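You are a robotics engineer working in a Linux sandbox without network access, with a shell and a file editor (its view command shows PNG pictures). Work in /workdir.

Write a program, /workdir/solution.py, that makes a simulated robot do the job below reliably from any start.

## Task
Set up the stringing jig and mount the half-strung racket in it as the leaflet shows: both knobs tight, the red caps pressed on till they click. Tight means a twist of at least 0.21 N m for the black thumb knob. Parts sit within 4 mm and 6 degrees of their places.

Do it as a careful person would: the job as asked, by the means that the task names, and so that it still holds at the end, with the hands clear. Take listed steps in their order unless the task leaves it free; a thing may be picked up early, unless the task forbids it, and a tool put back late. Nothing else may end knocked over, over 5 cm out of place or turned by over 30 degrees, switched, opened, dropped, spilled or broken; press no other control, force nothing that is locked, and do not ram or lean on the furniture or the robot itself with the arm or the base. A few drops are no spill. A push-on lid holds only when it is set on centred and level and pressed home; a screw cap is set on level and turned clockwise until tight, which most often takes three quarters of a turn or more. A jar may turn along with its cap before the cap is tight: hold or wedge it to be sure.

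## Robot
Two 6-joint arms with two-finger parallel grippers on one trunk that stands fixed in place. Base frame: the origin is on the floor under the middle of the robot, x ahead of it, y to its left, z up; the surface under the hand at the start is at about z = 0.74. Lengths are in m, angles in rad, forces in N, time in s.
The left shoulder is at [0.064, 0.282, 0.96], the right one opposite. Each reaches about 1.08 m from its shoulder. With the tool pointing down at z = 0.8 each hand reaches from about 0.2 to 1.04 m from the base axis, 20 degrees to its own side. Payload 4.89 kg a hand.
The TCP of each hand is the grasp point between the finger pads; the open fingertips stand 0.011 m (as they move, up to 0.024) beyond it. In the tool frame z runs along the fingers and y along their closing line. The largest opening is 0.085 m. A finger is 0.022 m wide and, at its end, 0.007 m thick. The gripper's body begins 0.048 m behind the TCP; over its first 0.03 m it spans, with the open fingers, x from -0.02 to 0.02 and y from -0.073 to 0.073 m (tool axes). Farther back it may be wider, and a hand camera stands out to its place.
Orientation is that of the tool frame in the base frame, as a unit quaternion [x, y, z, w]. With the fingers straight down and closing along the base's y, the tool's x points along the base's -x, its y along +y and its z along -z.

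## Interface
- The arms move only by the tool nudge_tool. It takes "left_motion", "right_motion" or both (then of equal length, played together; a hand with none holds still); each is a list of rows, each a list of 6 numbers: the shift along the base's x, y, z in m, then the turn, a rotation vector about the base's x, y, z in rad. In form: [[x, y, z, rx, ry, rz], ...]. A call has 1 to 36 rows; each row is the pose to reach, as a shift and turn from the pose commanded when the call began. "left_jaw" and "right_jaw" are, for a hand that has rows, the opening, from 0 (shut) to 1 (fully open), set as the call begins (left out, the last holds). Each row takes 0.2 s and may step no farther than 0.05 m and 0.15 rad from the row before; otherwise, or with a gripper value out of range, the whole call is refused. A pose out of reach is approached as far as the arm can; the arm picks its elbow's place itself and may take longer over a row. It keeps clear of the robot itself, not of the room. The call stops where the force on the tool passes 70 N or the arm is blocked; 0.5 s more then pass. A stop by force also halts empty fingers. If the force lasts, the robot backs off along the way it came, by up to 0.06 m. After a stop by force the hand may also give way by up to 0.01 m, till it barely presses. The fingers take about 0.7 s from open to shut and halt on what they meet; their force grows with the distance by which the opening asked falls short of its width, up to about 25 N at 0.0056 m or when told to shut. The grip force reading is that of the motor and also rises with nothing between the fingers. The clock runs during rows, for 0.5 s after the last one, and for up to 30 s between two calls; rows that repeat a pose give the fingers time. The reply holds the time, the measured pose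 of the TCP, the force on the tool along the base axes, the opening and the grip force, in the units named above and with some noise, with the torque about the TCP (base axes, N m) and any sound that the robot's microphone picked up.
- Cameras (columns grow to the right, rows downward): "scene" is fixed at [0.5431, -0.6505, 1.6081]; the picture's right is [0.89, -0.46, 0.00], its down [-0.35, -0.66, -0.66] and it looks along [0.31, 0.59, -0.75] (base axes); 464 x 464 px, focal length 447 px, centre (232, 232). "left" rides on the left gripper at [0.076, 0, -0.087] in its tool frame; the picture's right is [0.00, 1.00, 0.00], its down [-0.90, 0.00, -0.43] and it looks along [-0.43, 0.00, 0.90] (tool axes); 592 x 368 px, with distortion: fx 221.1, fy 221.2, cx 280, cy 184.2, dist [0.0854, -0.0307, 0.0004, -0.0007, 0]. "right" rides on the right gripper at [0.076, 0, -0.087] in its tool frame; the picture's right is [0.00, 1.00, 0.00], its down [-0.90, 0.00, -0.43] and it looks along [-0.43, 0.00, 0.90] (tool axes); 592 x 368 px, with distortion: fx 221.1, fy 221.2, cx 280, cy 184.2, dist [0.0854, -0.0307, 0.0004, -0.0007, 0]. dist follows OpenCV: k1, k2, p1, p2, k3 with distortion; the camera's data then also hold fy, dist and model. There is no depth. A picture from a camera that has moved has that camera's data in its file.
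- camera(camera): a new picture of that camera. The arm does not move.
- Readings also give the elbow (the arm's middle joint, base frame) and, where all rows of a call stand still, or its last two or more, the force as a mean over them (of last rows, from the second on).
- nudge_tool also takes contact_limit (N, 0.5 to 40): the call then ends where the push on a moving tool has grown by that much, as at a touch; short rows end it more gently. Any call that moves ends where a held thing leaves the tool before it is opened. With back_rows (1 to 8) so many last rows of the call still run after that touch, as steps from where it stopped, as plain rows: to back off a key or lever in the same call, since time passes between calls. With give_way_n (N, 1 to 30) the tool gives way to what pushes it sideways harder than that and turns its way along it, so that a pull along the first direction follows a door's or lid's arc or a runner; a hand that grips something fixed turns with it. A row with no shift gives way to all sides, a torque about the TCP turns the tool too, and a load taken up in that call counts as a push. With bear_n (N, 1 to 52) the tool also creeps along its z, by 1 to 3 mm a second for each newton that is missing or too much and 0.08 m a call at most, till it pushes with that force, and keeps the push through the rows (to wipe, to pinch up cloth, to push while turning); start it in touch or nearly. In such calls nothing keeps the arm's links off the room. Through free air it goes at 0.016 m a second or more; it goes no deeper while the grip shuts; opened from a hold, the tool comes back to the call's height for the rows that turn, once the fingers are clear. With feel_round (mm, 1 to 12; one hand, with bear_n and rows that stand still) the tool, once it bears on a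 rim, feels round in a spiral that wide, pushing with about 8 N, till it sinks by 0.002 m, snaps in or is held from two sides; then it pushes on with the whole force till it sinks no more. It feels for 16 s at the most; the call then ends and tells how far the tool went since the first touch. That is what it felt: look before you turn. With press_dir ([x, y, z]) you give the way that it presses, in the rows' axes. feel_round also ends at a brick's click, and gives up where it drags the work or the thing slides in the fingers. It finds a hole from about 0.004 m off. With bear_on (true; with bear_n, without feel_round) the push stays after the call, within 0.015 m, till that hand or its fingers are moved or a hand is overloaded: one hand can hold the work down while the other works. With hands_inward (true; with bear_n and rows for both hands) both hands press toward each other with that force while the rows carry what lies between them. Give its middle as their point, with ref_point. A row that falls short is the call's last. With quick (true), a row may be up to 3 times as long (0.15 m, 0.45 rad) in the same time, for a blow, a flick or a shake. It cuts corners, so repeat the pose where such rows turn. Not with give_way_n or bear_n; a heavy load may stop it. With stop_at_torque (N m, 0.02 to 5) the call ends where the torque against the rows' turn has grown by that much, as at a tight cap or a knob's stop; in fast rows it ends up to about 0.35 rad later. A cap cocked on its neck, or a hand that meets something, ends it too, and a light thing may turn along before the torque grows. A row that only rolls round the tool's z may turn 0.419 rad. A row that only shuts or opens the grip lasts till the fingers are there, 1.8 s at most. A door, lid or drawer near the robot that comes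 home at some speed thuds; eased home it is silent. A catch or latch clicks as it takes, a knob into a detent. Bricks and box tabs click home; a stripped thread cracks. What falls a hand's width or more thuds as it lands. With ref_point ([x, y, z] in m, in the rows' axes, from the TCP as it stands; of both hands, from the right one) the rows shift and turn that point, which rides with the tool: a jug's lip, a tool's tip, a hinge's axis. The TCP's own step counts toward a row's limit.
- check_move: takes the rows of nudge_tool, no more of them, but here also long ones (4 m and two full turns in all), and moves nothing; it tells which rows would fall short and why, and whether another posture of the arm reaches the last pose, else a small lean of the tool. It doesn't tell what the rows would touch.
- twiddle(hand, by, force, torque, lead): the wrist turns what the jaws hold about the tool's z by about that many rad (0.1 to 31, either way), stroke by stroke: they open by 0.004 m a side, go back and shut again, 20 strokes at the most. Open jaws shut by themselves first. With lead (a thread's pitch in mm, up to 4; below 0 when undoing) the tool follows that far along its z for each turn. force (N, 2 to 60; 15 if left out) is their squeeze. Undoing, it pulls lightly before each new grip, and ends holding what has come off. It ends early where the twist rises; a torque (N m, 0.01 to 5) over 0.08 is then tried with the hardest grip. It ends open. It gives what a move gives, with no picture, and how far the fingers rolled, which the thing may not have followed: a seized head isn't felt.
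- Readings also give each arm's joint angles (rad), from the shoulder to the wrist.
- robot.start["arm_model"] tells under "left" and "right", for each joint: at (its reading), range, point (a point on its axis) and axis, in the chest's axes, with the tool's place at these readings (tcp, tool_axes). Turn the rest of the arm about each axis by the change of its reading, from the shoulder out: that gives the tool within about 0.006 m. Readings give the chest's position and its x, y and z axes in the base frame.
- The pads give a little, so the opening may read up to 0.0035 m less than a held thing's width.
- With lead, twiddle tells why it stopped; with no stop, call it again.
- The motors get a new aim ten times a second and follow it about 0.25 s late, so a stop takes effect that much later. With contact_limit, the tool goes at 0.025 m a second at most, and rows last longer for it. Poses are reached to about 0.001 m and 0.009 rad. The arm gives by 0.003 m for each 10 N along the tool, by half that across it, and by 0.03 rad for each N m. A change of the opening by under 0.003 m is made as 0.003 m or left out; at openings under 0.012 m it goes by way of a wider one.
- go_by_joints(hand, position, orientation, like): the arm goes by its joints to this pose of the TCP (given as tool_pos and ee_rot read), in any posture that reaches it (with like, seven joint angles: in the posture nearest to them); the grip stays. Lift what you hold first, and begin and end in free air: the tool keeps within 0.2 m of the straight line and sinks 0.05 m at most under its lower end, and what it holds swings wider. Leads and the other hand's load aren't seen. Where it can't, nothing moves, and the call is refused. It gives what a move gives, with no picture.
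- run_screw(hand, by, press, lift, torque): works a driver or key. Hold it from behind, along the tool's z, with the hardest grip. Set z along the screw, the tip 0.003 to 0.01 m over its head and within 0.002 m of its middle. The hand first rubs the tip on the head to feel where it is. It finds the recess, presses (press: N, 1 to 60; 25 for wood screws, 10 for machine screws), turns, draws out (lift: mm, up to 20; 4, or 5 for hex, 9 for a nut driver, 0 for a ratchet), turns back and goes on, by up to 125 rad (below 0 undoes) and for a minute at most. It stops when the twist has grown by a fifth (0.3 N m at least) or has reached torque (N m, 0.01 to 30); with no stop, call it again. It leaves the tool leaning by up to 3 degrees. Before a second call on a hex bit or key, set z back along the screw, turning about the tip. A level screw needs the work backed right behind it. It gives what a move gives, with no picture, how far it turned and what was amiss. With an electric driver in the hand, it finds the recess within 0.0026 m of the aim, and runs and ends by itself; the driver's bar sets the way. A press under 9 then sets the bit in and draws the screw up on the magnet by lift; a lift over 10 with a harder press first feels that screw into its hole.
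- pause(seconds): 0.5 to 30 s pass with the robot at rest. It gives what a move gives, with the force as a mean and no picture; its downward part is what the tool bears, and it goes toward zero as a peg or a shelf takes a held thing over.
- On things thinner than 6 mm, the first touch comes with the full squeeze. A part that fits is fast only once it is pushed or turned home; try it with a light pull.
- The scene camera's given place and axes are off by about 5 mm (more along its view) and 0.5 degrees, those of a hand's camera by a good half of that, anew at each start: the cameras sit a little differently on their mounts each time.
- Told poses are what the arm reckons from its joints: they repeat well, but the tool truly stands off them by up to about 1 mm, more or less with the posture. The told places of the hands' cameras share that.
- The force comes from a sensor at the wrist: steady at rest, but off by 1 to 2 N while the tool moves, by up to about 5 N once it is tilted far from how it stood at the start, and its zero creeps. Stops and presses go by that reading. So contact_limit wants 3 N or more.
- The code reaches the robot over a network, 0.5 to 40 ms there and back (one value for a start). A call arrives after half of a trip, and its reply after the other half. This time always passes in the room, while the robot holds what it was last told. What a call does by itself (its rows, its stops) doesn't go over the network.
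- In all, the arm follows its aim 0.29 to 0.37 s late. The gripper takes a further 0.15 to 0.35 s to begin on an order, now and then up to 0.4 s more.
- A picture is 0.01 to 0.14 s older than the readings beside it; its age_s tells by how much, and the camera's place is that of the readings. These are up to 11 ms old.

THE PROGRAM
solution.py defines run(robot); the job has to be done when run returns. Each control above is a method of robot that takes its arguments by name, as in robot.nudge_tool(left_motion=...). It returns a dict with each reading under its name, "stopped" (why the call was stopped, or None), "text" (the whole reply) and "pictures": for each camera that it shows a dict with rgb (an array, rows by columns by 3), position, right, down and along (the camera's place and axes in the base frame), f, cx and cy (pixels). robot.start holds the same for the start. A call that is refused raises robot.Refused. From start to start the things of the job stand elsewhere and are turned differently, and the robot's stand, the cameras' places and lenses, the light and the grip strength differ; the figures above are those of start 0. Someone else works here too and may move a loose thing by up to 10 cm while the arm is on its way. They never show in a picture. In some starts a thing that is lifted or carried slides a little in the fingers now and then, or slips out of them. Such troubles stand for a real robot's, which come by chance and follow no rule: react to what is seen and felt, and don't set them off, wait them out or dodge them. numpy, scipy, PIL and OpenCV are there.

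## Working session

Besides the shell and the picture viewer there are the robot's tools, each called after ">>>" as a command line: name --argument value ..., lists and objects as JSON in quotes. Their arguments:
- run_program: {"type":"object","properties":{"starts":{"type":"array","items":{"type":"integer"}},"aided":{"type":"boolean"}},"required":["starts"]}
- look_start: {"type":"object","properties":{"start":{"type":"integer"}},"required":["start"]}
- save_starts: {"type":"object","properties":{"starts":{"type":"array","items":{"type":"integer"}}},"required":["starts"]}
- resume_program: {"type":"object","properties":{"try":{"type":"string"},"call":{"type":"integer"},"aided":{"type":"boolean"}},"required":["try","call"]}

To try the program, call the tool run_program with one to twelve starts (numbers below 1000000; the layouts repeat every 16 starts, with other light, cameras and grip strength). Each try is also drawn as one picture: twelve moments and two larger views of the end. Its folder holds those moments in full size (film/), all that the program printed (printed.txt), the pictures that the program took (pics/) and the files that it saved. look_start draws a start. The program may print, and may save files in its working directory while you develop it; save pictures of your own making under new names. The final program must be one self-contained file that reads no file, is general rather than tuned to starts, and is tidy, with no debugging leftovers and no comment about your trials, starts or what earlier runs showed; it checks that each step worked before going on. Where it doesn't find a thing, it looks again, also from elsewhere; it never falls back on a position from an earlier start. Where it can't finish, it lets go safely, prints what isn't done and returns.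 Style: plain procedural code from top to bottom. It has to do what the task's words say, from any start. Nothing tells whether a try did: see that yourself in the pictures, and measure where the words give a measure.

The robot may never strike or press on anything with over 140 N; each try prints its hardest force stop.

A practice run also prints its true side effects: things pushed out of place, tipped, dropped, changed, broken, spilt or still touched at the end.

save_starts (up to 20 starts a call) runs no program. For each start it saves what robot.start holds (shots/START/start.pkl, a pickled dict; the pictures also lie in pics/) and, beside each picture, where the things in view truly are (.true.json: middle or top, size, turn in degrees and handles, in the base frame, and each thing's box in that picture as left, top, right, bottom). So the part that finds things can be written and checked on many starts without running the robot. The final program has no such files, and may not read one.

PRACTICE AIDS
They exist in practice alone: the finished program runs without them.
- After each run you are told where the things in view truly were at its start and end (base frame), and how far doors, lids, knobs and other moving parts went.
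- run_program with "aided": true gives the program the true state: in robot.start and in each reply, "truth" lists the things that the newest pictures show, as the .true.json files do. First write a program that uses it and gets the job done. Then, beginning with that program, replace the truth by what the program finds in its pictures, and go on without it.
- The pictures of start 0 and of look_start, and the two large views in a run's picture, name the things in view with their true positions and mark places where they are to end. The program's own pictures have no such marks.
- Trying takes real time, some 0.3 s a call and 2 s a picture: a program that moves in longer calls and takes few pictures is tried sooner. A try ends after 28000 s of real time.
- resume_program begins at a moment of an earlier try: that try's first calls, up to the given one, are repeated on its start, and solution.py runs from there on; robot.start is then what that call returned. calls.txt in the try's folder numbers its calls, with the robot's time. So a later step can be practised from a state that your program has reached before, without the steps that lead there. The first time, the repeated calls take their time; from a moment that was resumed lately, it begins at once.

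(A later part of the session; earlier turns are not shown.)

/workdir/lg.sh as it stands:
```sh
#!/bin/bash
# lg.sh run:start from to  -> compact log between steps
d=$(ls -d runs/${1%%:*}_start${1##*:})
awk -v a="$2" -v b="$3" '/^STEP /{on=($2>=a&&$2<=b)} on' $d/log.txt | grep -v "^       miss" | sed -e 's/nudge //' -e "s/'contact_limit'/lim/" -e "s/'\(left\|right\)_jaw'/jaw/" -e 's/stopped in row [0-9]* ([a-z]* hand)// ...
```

View /workdir/runs/022_start120/film.png

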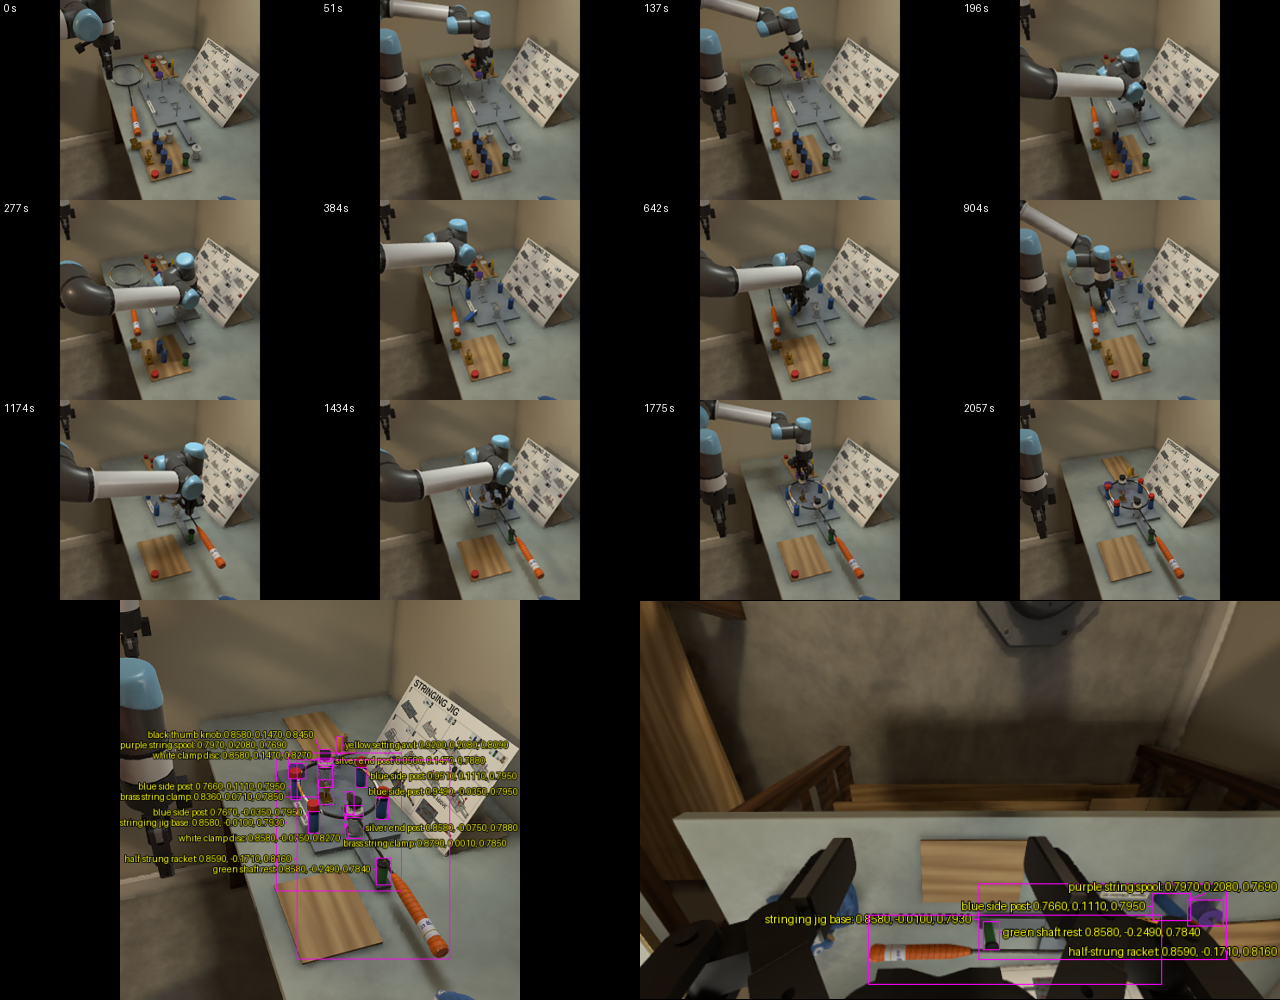

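```bash
cd /workdir && ./lg.sh 022:120 5 5 175 | grep -v "snap\| {jaw: 1.0}" | head -170
```

```text
STEP 5 ('side post', -.0921, -.0713, .016) after call 130, 794s (moves 415, cam 67)
PICK side post at [ .7078 -.3182 .7877] lean 0 by right tilt 0 cost 0.1 to ('side post', -.0921, -.0713, .016)
 #131 t321 r n12 {jaw: .424} -> [ .7079 -.3186 .8977] w.0367 F[ 0.2 0.1 -0.2] 
 shown side post 0.77 views 1.0 lean 0.0 
 shown side post 0.77 views 1.0 lean 0.0 
 shown clamp 0.44 views 1.0 lean 17.5 
 #133 t323 r n4 -> [ .7081 -.3177 .8634] w.0367 F[ 0.4 -0.6 0. ] 
 shown side post 0.72 views 1.0 lean 0.0 
 shown side post 0.72 views 1.0 lean 0.0 
 shown clamp 0.33 views 0.9 lean 17.5 
 #135 t325 r n3 -> [ .7081 -.3177 .8635] w.0367 F[ 0.6 -0.7 0. ] 
 #136 t329 r n15 {lim: 5} -> [ .7082 -.3177 .8007] w.0367 F[ 0.3 -0.2 -0.3] 
 #137 t331 r n4 {jaw: 0.0} -> [ .7082 -.3176 .8008] w.0281 F[0.5 0.1 0.3] 
 picked score 0.60 
 carry 25 25 25 25 25 25 25 25 25 25 25 25 33 33 44 53 53 54 via [ .7648 -.2425 .8176]
 #138 t337 r n20 -> [ .7655 -.0354 .8462] w.0285 F[ 0.2 -0.3 -1.5] 
 load moved [-0. -0. 0.1] mm [-0.1 -0.1 -0. ] deg like 0.12 
 jig moved [0.5 1.1] mm at [.8578 .0367 0.74 ] yaw 0.17
 #140 t339 r n4 -> [ .7657 -.0349 .8368] w.0285 F[-0.1 -0.3 -0.6] 
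 load moved [-0. 0. 0.9] mm [-0.1 -0. -0. ] deg like 0.10 
 jig moved [ 0.3 -0.1] mm at [.8581 .0366 0.74 ] yaw 0.12
 #142 t342 r n4 -> [ .7657 -.0349 .8368] w.0285 F[-0.1 -0.3 -0.3] 
 #143 t344 r n10 {lim: 4} -> [ .7659 -.0343 .8305] w.0285 F[-0.3 0.1 1.5] : TOUCH
 #144 t345 r n10 {lim: 6} -> [ .7662 -.0342 .8305] w.0285 F[0.5 0.1 1.6] : TOUCH
 #145 t364 r n3 {'bear_n': 9, 'feel_round': 3} -> [ .766 -.0346 .8023] w.0097 F[-0.8 -0.9 0.7] : it sank and bears again, or is held from two sides
 | the right tool went since the first touch: [-.0005, -.0003, -.0282]
 left to go -7.2 !! NOT SUNK side post
 #146 t366 r n4 {jaw: .424} -> [ .7668 -.0348 .8023] w.0359 F[ 0.2 -0.9 -0.3] 
 #147 t368 r n7 -> [ .7663 -.0347 .899 ] w.0359 F[-0.2 0.1 -0.7] 
!! HUNT side post [ .766 -.0346 .8023]
 after hunt {}
 !! NOT PLACED side post 
PICK side post at [ .7191 -.0526 .7596] lean 113 by right tilt -105 cost 5.7 to [ .7757 -.2561 .7617]
 #158 t413 r n15 {jaw: .424} -> [ .7147 -.0535 .9039] w.0359 F[ 0.6 -0.1 0.2] 
 shown side post 0.66 views 1.0 lean 114.7 
 shown side post 0.66 views 1.0 lean 114.7 
 #160 t415 r n5 -> [ .7123 -.052 .8236] w.0359 F[ 0.6 -0.1 -0.2] 
 shown side post 0.57 views 1.0 lean 115.5 
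 shown side post 0.57 views 1.0 lean 115.5 
 #162 t417 r n3 -> [ .7123 -.0519 .8245] w.0359 F[ 0.6 -0.4 -0.2] 
 #163 t420 r n12 {lim: 5} -> [ .7133 -.054 .7775] w.0359 F[ 0.3 -0.1 0. ] 
 #164 t422 r n4 {jaw: 0.0} -> [ .7133 -.0539 .7775] w.0273 F[ 0. 0.2 -0.4] 
 picked score 0.55 
 carry 44 44 39 39 29 29 30 29 23 26 26 27 26 via [ .7391 -.0878 .8054]
 #165 t428 r n22 -> [ .7575 -.2238 .7982] w.0273 F[-0.3 0.1 -0.6] 
 load moved [ 0.1 0.4 -0.3] mm [ 0.1 0.2 -0.3] deg like 0.42 
 #167 t430 r n4 -> [ .7569 -.2246 .7876] w.0273 F[-0.1 -0.5 -0.5] 
 load moved [-0. 0.1 -0.1] mm [ 0. 0.1 -0.1] deg like 0.45 
 #169 t432 r n4 -> [ .7574 -.2236 .7879] w.0273 F[-0.3 -0.7 -1.2] 
 #170 t434 r n9 {lim: 3} -> [ .7574 -.2236 .7814] w.0273 F[-0.5 -0.4 0.9] : TOUCH
 #171 t436 r n4 {jaw: .424} -> [ .7574 -.2236 .7814] w.0367 F[-0.5 -0.4 0.2] 
 #172 t438 r n8 -> [ .757 -.2237 .9069] w.0367 F[-0.2 -0.2 -0.5] 
 shown side post 0.60 views 1.0 lean 90.0 
 shown side post 0.60 views 1.0 lean 90.0 
 shown clamp 0.40 views 1.0 lean 0.0 
 shown clamp 0.42 views 1.0 lean 17.5 
 placed 
PICK side post at [ .7558 -.2216 .7617] lean 90 by right tilt 38 cost 1.9 to ('side post', -.0921, -.0713, .016)
 #174 t446 r n17 {jaw: .424} -> [ .7525 -.2158 .9134] w.0367 F[ 1.9 -0.5 -0.8] 
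 #175 t450 r n15 {jaw: .424} -> [ .7485 -.2096 .9177] w.0367 F[ 2.1 0.4 -0.9] 
 shown side post 0.60 views 1.0 lean 90.0 
 shown side post 0.60 views 1.0 lean 90.0 
 #177 t452 r n6 -> [ .7486 -.2087 .8113] w.0367 F[2.1 0.7 0.3] 
 shown side post 0.59 views 1.0 lean 90.0 
 shown side post 0.59 views 1.0 lean 90.0 
 shown clamp 0.40 views 1.0 lean 0.0 
 #179 t454 r n3 -> [ .7479 -.2086 .8116] w.0367 F[ 2.3 0.8 -0.3] 
 #180 t457 r n10 {lim: 5} -> [ .7478 -.2089 .7724] w.0367 F[ 2. 0.4 -0.2] 
 #181 t459 r n4 {jaw: 0.0} -> [ .7477 -.2088 .7727] w.0273 F[2.5 0.3 0.7] 
 picked score 0.58 
 carry 26 26 28 30 31 28 24 23 23 23 23 27 27 29 25 20 28 35 34 36 52 54 54 via [ .8022 -.2558 .8031]
 #182 t466 r n25 -> [ .7652 -.0822 .8332] w.0273 F[ 0.1 -0.3 1.7] 
 #183 t468 r n5 -> [ .7578 -.0432 .8455] w.0277 F[ 2.8 -10.5 -0.7] 
 carry 54 54 54 54 via [ .7578 -.0432 .8472]
 #184 t471 r n6 -> [ .7541 -.0346 .8466] w.0273 F[-0.1 0.6 -1. ] 
 load moved [ 3. -0.1 3.7] mm [ 0.1 0.1 -0.1] deg like 0.26 
 jig moved [-0.6 -1. ] mm at [.8575 .0355 0.74 ] yaw 0.23
 #186 t473 r n4 -> [ .7552 -.0396 .8424] w.0273 F[-1.5 1.3 -1. ] 
 load moved [-1.1 -0.2 -1.3] mm [ 0.1 -0.1 -0.1] deg like 0.34 
 jig moved [-1.3 -0.1] mm at [.8562 .0354 0.74 ] yaw 0.18
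 #188 t476 r n4 -> [ .7539 -.0401 .8402] w.0273 F[ 0.4 1.6 -2. ] 
 #189 t478 r n10 {lim: 4} -> [ .7538 -.0402 .8342] w.0273 F[-0.5 1.4 0.5] : TOUCH
 #190 t479 r n10 {lim: 6} -> [ .7538 -.0402 .8341] w.0273 F[-0.3 1.7 0.9] : TOUCH
 #191 t494 r n3 {'bear_n': 9, 'feel_round': 5} -> [ .747 -.0399 .8157] w.0273 F[-0.4 1.1 1.5] : it sank and bears again, or is held from two sides
 | the right tool went since the first touch: [-.0068, .0003, -.0186]
 #192 t495 r n4 {lim: 6} -> [ .7471 -.0399 .8154] w.0273 F[0.3 1.5 0.4] : TOUCH
 left to go 3.2 
 #193 t498 r n4 {jaw: .424} -> [ .7471 -.0399 .8154] w.0367 F[-0.4 1.2 -0.6] 
 #194 t500 r n7 -> [ .7474 -.0398 .9153] w.0367 F[-0.5 0.9 -1.6] 
 shown side post 0.05 views 1.0 lean 0.0 
 jig moved [2. 0.7] mm at [.8581 .0361 0.74 ] yaw 0.03
 shown side post 0.09 views 1.0 lean 0.1 
 shown side post 0.08 views 1.0 lean 0.1 
 shown side post 0.08 views 1.0 lean 0.0 
 shown side post 0.10 views 1.0 lean 0.1 
!! HUNT None
 after hunt {}
 !! NOT PLACED side post 
PICK side post at [ .7575 -.0322 .7982] lean 27 by right tilt 15 cost 0.4 to ('side post', -.0921, -.0713, .016)
 #206 t540 r n15 {jaw: .424} -> [ .7623 -.0304 .9058] w.0363 F[ 0.5 -0.8 0. ] 
 shown side post 0.55 views 1.0 lean 27.6 
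 shown side post 0.55 views 1.0 lean 27.6 
 #208 t542 r n4 -> [ .7624 -.029 .8694] w.0363 F[ 0.4 -1. 0.4] 
 shown side post 0.51 views 1.0 lean 27.4 
 shown side post 0.51 views 1.0 lean 27.4 
 #210 t544 r n3 -> [ .7625 -.0291 .8705] w.0363 F[ 0.2 -0.5 -0.3] 
 #211 t547 r n14 {lim: 5} -> [ .763 -.0291 .8116] w.0363 F[ 0.3 -0.7 0.5] 
 #212 t549 r n4 {jaw: 0.0} -> [ .763 -.0291 .8118] w.0273 F[ 0.7 -0.7 0.7] 
 picked score 0.46 
 carry 54 54 55 55 55 54 53 54 54 via [ .7635 -.031 .8511]
 #213 t553 r n12 -> [ .7649 -.0359 .8485] w.0273 F[-2.1 0.4 -0.3] 
 load moved [ 1.4 -0.2 3.9] mm [ 0.1 0.6 -0. ] deg like 0.26 
 jig moved [-0.7 -1. ] mm at [.8575 .0352 0.74 ] yaw 0.09
 #215 t556 r n4 -> [ .7639 -.0372 .8418] w.0273 F[-2.5 -0.1 -0.7] 
 load moved [ 0.2 -0.1 -0.8] mm [ 0.1 0.7 -0. ] deg like 0.27 
 jig moved [-0. 0.1] mm at [.8575 .0353 0.74 ] yaw 0.10
 #217 t558 r n4 -> [ .7636 -.0367 .8417] w.0273 F[-2.2 -1. -1. ] 
 #218 t560 r n10 {lim: 4} -> [ .7642 -.0369 .8344] w.0273 F[ 0.2 0.4 -0.2] : TOUCH
 #219 t562 r n10 {lim: 6} -> [ .7643 -.0368 .8343] w.0273 F[0.2 0.8 0.7] : TOUCH
 #220 t579 r n3 {'bear_n': 9, 'feel_round': 3} -> [ .7618 -.0357 .833 ] w.0273 F[ 0.5 -3. 6.7] 
 | the right tool went since the first touch: [-.0023, .0009, -.0013]
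 #221 t580 r n9 {lim: 6} -> [ .762 -.0356 .833 ] w.0273 F[ 0.5 -0.3 0.9] : TOUCH
 #222 t590 r n3 {'bear_n': 9, 'feel_round': 3} -> [ .756 -.0337 .8135] w.0273 F[0.4 0.6 1.3] : it sank and bears again, or is held from two sides
 | the right tool went since the first touch: [-.0056, .0018, -.0194]
 left to go -0.1 
 #223 t592 r n4 {jaw: .424} -> [ .756 -.0337 .8135] w.0367 F[ 0.3 0.2 -0.1] 
 #224 t594 r n7 -> [ .7566 -.0347 .9061] w.0367 F[ 0. 0.4 -1.1] 
 shown side post 0.06 views 1.0 lean 0.0 
 jig moved [0.5 1. ] mm at [.858 .0363 0.74 ] yaw 0.04
 shown side post 0.08 views 1.0 lean 0.0 
 shown side post 0.10 views 1.0 lean 0.1 
 shown side post 0.13 views 1.0 lean 0.0 
 shown side post 0.09 views 1.0 lean 0.1 
!! HUNT None
 after hunt {}
 !! NOT PLACED side post 
PICK side post at [ .759 -.0317 .798 ] lean 27 by right tilt 15 cost 0.4 to ('side post', -.0921, -.0713, .016)
 #236 t634 r n15 {jaw: .424} -> [ .7641 -.0301 .9056] w.0363 F[ 0.4 -1.2 -0.1] 
 shown side post 0.53 views 1.0 lean 27.2 
 shown side post 0.53 views 1.0 lean 27.2 
 #238 t636 r n4 -> [ .7647 -.0315 .8701] w.0363 F[ 0. -0.6 0.5] 
 shown side post 0.55 views 1.0 lean 27.0 
 shown side post 0.55 views 1.0 lean 27.0 
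 #240 t638 r n3 -> [ .7652 -.0303 .8704] w.0363 F[ 0. -0.2 0.2] 
 #241 t642 r n14 {lim: 5} -> [ .7642 -.0305 .8109] w.0363 F[ 0.5 -1.1 0.3] 
 #242 t644 r n4 {jaw: 0.0} -> [ .7642 -.0305 .811 ] w.0273 F[ 0.8 -0.8 0.4] 
 picked score 0.47 
 carry 54 54 54 54 54 54 53 54 54 via [ .7642 -.0321 .8497]
 #243 t648 r n12 -> [ .764 -.035 .8482] w.0273 F[-0.8 0.1 -1.2] 
 load moved [ 0.2 -0.1 0.7] mm [ 0.1 0.1 -0. ] deg like 0.23 
 jig moved [-0.6 -0.6] mm at [.8573 .0356 0.74 ] yaw 0.11
 #245 t650 r n4 -> [ .7639 -.0365 .8375] w.0273 F[-1.3 0.2 -0.7] 
 load moved [ 1.3 -0.1 4.4] mm [ 0.1 0.2 -0. ] deg like 0.25 
 jig moved [-0. 0.1] mm at [.8573 .0358 0.74 ] yaw 0.10
 #247 t652 r n4 -> [ .7637 -.0368 .8423] w.0273 F[ 0. 0.2 -1.4] 
 #248 t655 r n10 {lim: 4} -> [ .7636 -.0367 .8336] w.0273 F[-0.2 0.3 0.3] : TOUCH
 #249 t656 r n9 {lim: 6} -> [ .7637 -.0366 .8336] w.0273 F[0.2 0.2 0.2] : TOUCH
 #250 t673 r n3 {'bear_n': 9, 'feel_round': 3} -> [ .7614 -.0373 .8326] w.0277 F[ 0.9 -2.8 8.2] 
 | the right tool went since the first touch: [-.0023, -.0006, -.0012]
 #251 t674 r n9 {lim: 6} -> [ .7607 -.0365 .8326] w.0277 F[1.1 0.3 1.4] : TOUCH
 #252 t684 r n3 {'bear_n': 9, 'feel_round': 3} -> [ .7557 -.0343 .8134] w.0277 F[-0.8 0.3 1.2] : it sank and bears again, or is held from two sides
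 | the right tool went since the first touch: [-.0048, .0021, -.0189]
 left to go -1.1 
 #253 t686 r n4 {jaw: .424} -> [ .7557 -.0343 .8134] w.0367 F[-0.2 0.5 0.1] 
 #254 t688 r n7 -> [ .7562 -.0345 .9063] w.0367 F[ 0.4 0.4 -0.4] 
 shown side post 0.06 views 1.0 lean 0.0 
 jig moved [0.8 0.3] mm at [.8582 .036 0.74 ] yaw 0.02
 shown side post 0.09 views 1.0 lean 0.1 
 shown side post 0.11 views 1.0 lean 0.1 
 shown side post 0.12 views 1.0 lean 0.0 
```

```bash
cd /workdir && cat > fin.py <<'EOF'
import cv2,glob,sys,numpy as np
ims=[]
for d in sys.argv[1:]:
    f=sorted(glob.glob(d+'/film/*.png'))[-1];im=cv2.imread(f);h,w=im.shape[:2]
    g=im.astype(float);m=((g[...,2]>2.2*g[...,1])&(g[...,2]>2.2*g[...,0])&(g[...,2]>70)&(abs(g[...,1]-g[...,0])<14))
    ys,xs=np.nonzero(m);cx,cy=int(np.median(xs)),int(np.median(ys))
    s=int(w*0.19);c=cv2.copyMakeBorder(im,s,s,s,s,0)[cy+5:cy+2*s+5,cx:cx+2*s]
    c=(255*(cv2.resize(c,(530,530),interpolation=cv2.INTER_CUBIC)/255)**0.75).astype(np.uint8)
    cv2.putText(c,d.split('/')[-1],(5,20),0,0.6,(0,255,255),2);ims.append(c)
while len(ims)%3: ims.append(0*ims[0])
cv2.imwrite('v/a.png',np.vstack([np.hstack(ims[k:k+3]) for k in range(0,len(ims),3)]))
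EOF
python fin.py runs/022_start*; for d in runs/022_start*; do echo $d $(grep -c "torque asked for$" $d/log.txt) $(grep -c "heard.*\(click\|snap\)" $d/log.txt) $(grep -c "heard.*thud" $d/log.txt) $(grep -c "left the tool$" $d/log.txt); done
```

```text
runs/022_start105 4 4 0 1
runs/022_start106 4 4 0 4
runs/022_start110 4 4 0 0
runs/022_start111 4 4 0 1
runs/022_start114 4 4 0 0
runs/022_start120 4 4 0 0
```

View /workdir/v/a.png

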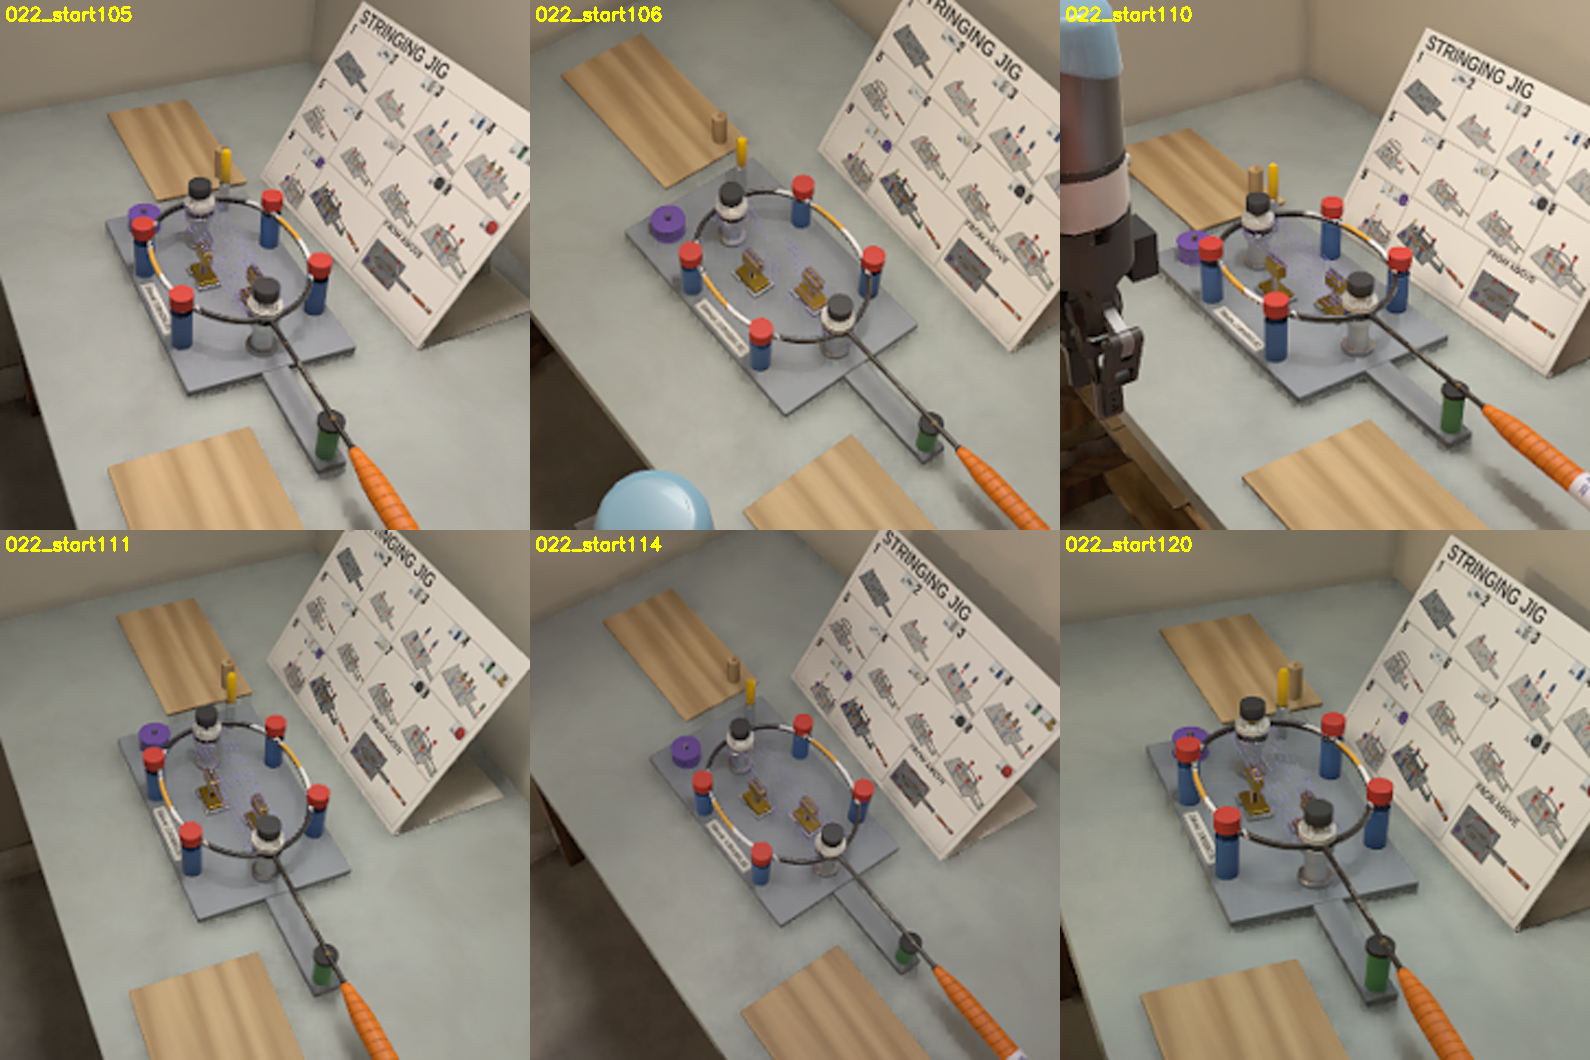

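```bash
cd /workdir && ls && wc -l src/*.py && diff -r src v/src_022 && echo same
```

```text
build.py
col0.py
crop.py
ed.py
fin.py
g1.py
geo0.py
lg.sh
lib0.py
m1.py
m2.py
m3.py
meas0.py
mont.py
off.py
pics
pm.py
runs
shots
solution.py
src
start0
t1.py
t10.py
t11.py
t12.py
t13.py
t14.py
t15.py
t16.py
t17.py
t18.py
t19.py
t2.py
t20.py
t21.py
t22.py
t23.py
t24.py
t25.py
t26.py
t27.py
t28.py
t29.py
t3.py
t30.py
t31.py
t32.py
t33.py
t34.py
t35.py
t36.py
t37.py
t38.py
t39.py
t4.py
t40.py
t41.py
t42.py
t43.py
t5.py
t6.py
t7.py
t8.py
t9.py
v
   244 src/a_model.py
   317 src/b_vision.py
   304 src/c_find.py
   365 src/d_plan.py
   202 src/e_move.py
   494 src/f_job.py
    72 src/vis0.py
   140 src/z_dev.py
    39 src/z_drop.py
    84 src/z_exp.py
  2261 total
same
```

```bash
cd /workdir && cat src/e_move.py
```

```text
# ---------------------------------------------------------------- moving and looking

HOME = {"left": np.array([0.42, 0.36, 1.06]), "right": np.array([0.42, -0.36, 1.06])}
ROBOT = dict(controls=None, reply=None, step=None, clicks=0, searches=0, reseats=0, doubted=[])
# What each hand holds, as a thing in the frame of its tool.
HELD = {"left": None, "right": None}
# Everything known on the table.
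THINGS = []


def call(control, **arguments):
    """Use a control of the robot and count the clicks heard meanwhile. Gives why it stopped, if it did."""
    try:
        ROBOT["reply"] = getattr(ROBOT["controls"], control)(**arguments)
    except ROBOT["controls"].Refused:
        return "refused"
    heard = "".join(line for line in ROBOT["reply"]["text"].splitlines() if line.startswith("heard"))
    ROBOT["clicks"] += "snap" in heard or "click" in heard
    return ROBOT["reply"]["stopped"]


def tool(hand):
    reply = ROBOT["reply"]
    return np.array(reply[hand + "_tool_pos"]), Rotation.from_quat(reply[hand + "_ee_rot"]).as_matrix()


def tool_height(hand):
    return tool(hand)[0][2]


def opening(hand):
    return ROBOT["reply"][hand + "_width"]


def all_but(*left_out):
    return [thing for thing in THINGS if not any(thing is other for other in left_out)]


def forget(*things):
    THINGS[:] = all_but(*things)


def of_kind(kind):
    return [thing for thing in THINGS if thing["kind"] == kind]


def carried(hand, pos, rot):
    """Where the held thing is when the tool is at this pose."""
    return dict(HELD[hand], pos=pos + rot @ HELD[hand]["pos"], rot=rot @ HELD[hand]["rot"])


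def note_held(hand, thing):
    pos, rot = tool(hand)
    HELD[hand] = dict(thing, pos=(thing["pos"] - pos) @ rot, rot=rot.T @ thing["rot"])


def rotation_vector(rot):
    return Rotation.from_matrix(rot).as_rotvec()


def jaw(hand, width):
    return {hand + "_jaw": float(np.clip(width / WIDEST, 0, 1))}


def follow(hand, poses, step=0.046, rest=2, **options):
    """Take the tool through these poses and let it settle. Tells whether it got there without a stop."""
    path = [tool(hand)]
    for pos, rot in poses:
        shift, swing = pos - path[-1][0], rotation_vector(rot @ path[-1][1].T)
        count = int(max(np.linalg.norm(shift) / step, np.linalg.norm(swing) / 0.135)) + 1
        path += [(pos - k / count * shift, turn(-k / count * swing) @ rot) for k in range(count)][::-1]
    path = path[1:]
    while path:
        pos, rot = tool(hand)
        swings = [rotation_vector(r @ rot.T) for _, r in path[:33]]
        count = next((k for k, swing in enumerate(swings) if np.linalg.norm(swing) > 2), len(swings))
        rows = [np.r_[p - pos, swing] for (p, _), swing in zip(path[:count], swings)]
        if not rows or np.linalg.norm(rows[0][:3]) > 0.06:
            return False
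        if np.linalg.norm(rows[0][:3]) > 0.048 or np.linalg.norm(rows[0][3:]) > 0.145:
            rows.insert(0, rows[0] / 2)
        path = path[count:]
        options[hand + "_motion"] = np.array(rows + rows[-1:] * (0 if path else rest)).tolist()
        if call("nudge_tool", **options):
            return False
    return np.linalg.norm(tool(hand)[0] - poses[-1][0]) < 0.005


def stand_still(hand, rows, **options):
    return call("nudge_tool", **{hand + "_motion": [[0.0] * 6] * rows}, **options)


def lower(hand, level, limit, step=0.004):
    """Go straight down to this level, or till the tool bears on something with this force."""
    pos, rot = tool(hand)
    return follow(hand, [(np.r_[pos[:2], level], rot)], step, 1, contact_limit=limit)


def raised(hand, pos, rot):
    """The pose straight above this one at which the hand and its load pass over everything."""
    bottom = min((pos + 0.03 * rot[:, 2])[2] - 0.04 * np.linalg.norm(rot[2, :2]), (BODY_SKIN @ rot.T + pos)[:, 2].min())
    if HELD[hand]:
        bottom = min(bottom, lowest(carried(hand, pos, rot)))
    return pos + UP * max(0, TRAVEL - bottom), rot


def rise(hand):
    pos, rot = tool(hand)
    if raised(hand, pos, rot)[0][2] < pos[2] + 0.003:
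        return True
    first = pos + 0.03 * way_out(rot)
    return follow(hand, [(first, rot), raised(hand, first, rot)], 0.02, 1)


def poses_along(hand, corners, rot, step, angle):
    """Poses along the corners, at most a step and an angle apart, on which the tool turns from how it is to rot."""
    corners, start_rot = np.array(corners), tool(hand)[1]
    marks = np.r_[0, np.cumsum(np.linalg.norm(np.diff(corners, axis=0), axis=1) + 1e-6)]
    rolls = roll_of(hand, corners[0], start_rot), roll_of(hand, corners[-1], rot)
    swing = np.hypot(rolls[1] - rolls[0], np.radians(angle_between(start_rot[:, 2], rot[:, 2])) * 1.5)
    poses = []
    for share in np.linspace(0, 1, int(max(marks[-1] / step, swing / angle)) + 2):
        point = np.array([np.interp(share * marks[-1], marks, axis) for axis in corners.T])
        fingers = unit(start_rot[:, 2] + share * (rot - start_rot)[:, 2])
        poses.append((point, with_roll(hand, point, fingers, np.interp(share, (0, 1), rolls))))
    return poses


def travel(hand, pos, rot, **options):
    """Take the empty hand straight up, then across to the pose above this one. The other hand makes room first."""
    if np.linalg.norm(pos - HOME[hand]) > 0.01:
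        go_home(HANDS[hand == "left"])
    if not rise(hand) and not rise(hand):
        return False
    poses = poses_along(hand, [tool(hand)[0], raised(hand, pos, rot)[0]], rot, 0.044, 0.115)
    return follow(hand, [raised(hand, *pose) for pose in poses[1:]], **options)


def skimming(hand, poses, points, heights):
    """The poses, each only as high as it takes for the arm and these points of the tool to clear the heights."""
    floors = []
    for pos, rot in poses:
        cloud = np.vstack([points @ rot.T + pos, arm_skin(hand, pos, rot)])
        floors.append(min(pos[2] + (heights_under(heights, cloud) - cloud[:, 2]).max(), raised(hand, pos, rot)[0][2]))
    floors[0] = max(floors[0], poses[0][0][2])
    apart = abs(np.subtract.outer(*[np.arange(len(poses))] * 2))
    levels = (floors - 0.008 * np.maximum(apart - 1, 0)).max(1)
    return [(np.r_[pos[:2], level], rot) for (pos, rot), level in zip(poses, levels)]


def hazard(hand, poses):
    """How much harm a fall on this way could do. A way beyond the arm's reach comes last."""
    places, rots = (np.array(column) for column in zip(*poses))
    risks = (places[:, 2] - TABLE) * (1 + 4 * edge_risk(places))
    lift = (places[0, 2] - tool_height(hand)) / 0.02
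    return risks.sum() + risks[0] * lift + 99 * (stretch(hand, places, rots) > REACH).sum()


def carry(hand, pos, rot):
    """Take the load to just above this pose, on a way that is low and keeps off the table's edges."""
    held, start, maps = HELD[hand], tool(hand)[0], height_maps(THINGS)
    heights = np.maximum(np.maximum(maps[0], TABLE) + 0.012, maps[-1]) + 0.004
    box = block("any", *zip(held["shape"]["low"].min(0), held["shape"]["high"].max(0)))
    points = np.vstack([to_base(held, skin([box], 0.008)), finger_skin(held["width"])])
    detours = [[]] + [[spot] for middle in (start, (start + pos) / 2) for spot in ring(middle, 0.08, 1)[0]]
    ways = [skimming(hand, poses_along(hand, [start, *detour, pos], rot, 0.01, 0.055), points, heights)
            for detour in detours]
    way = min(ways, key=functools.partial(hazard, hand))
    return follow(hand, way[:1] + way[:-1:2] + way[-1:], 0.026)


def go_home(hand):
    if np.linalg.norm(tool(hand)[0] - HOME[hand]) > 0.01:
        travel(hand, HOME[hand], DOWN)


def snap(hand):
    return make_shot(hand, ROBOT["controls"].camera(camera=hand)["pictures"][hand], *tool(hand), opening(hand))


def look(hand, point, spin, distance=0.18):
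    """A picture of the point, with the camera turned by spin (degrees) about it and leaning as little as it must."""
    maps, points = height_maps(THINGS), np.vstack([finger_skin(WIDEST), BODY_SKIN])
    rots = np.array([yaw(way) @ pitch(tip) @ yaw(spin + extra - way) @ DOWN for extra in (0, 40, -40)
                     for tip in range(0, 50, 6) for way in range(0, 360, 20)])
    places = point - distance * rots[:, :, 2]
    places[:, 2] = np.maximum(places[:, 2], TRAVEL + 0.045)
    spans = stretch(hand, places, rots)
    for k in np.argsort(np.arange(len(rots)) // 18 + spans):
        if spans[k] < REACH - 0.004 and crowding(maps, points @ rots[k].T + places[k]) == 0:
            return [snap(hand)] if travel(hand, places[k], rots[k], **jaw(hand, WIDEST)) else []
    return []


def look_round(hand, centre, views):
    return [shot for x, y, spin in views for shot in look(hand, np.r_[centre[:2] + [x, y], TABLE], spin)]


def nearer_hand(point):
    return min(HANDS, key=lambda hand: np.linalg.norm(point - SHOULDER[hand]))
```

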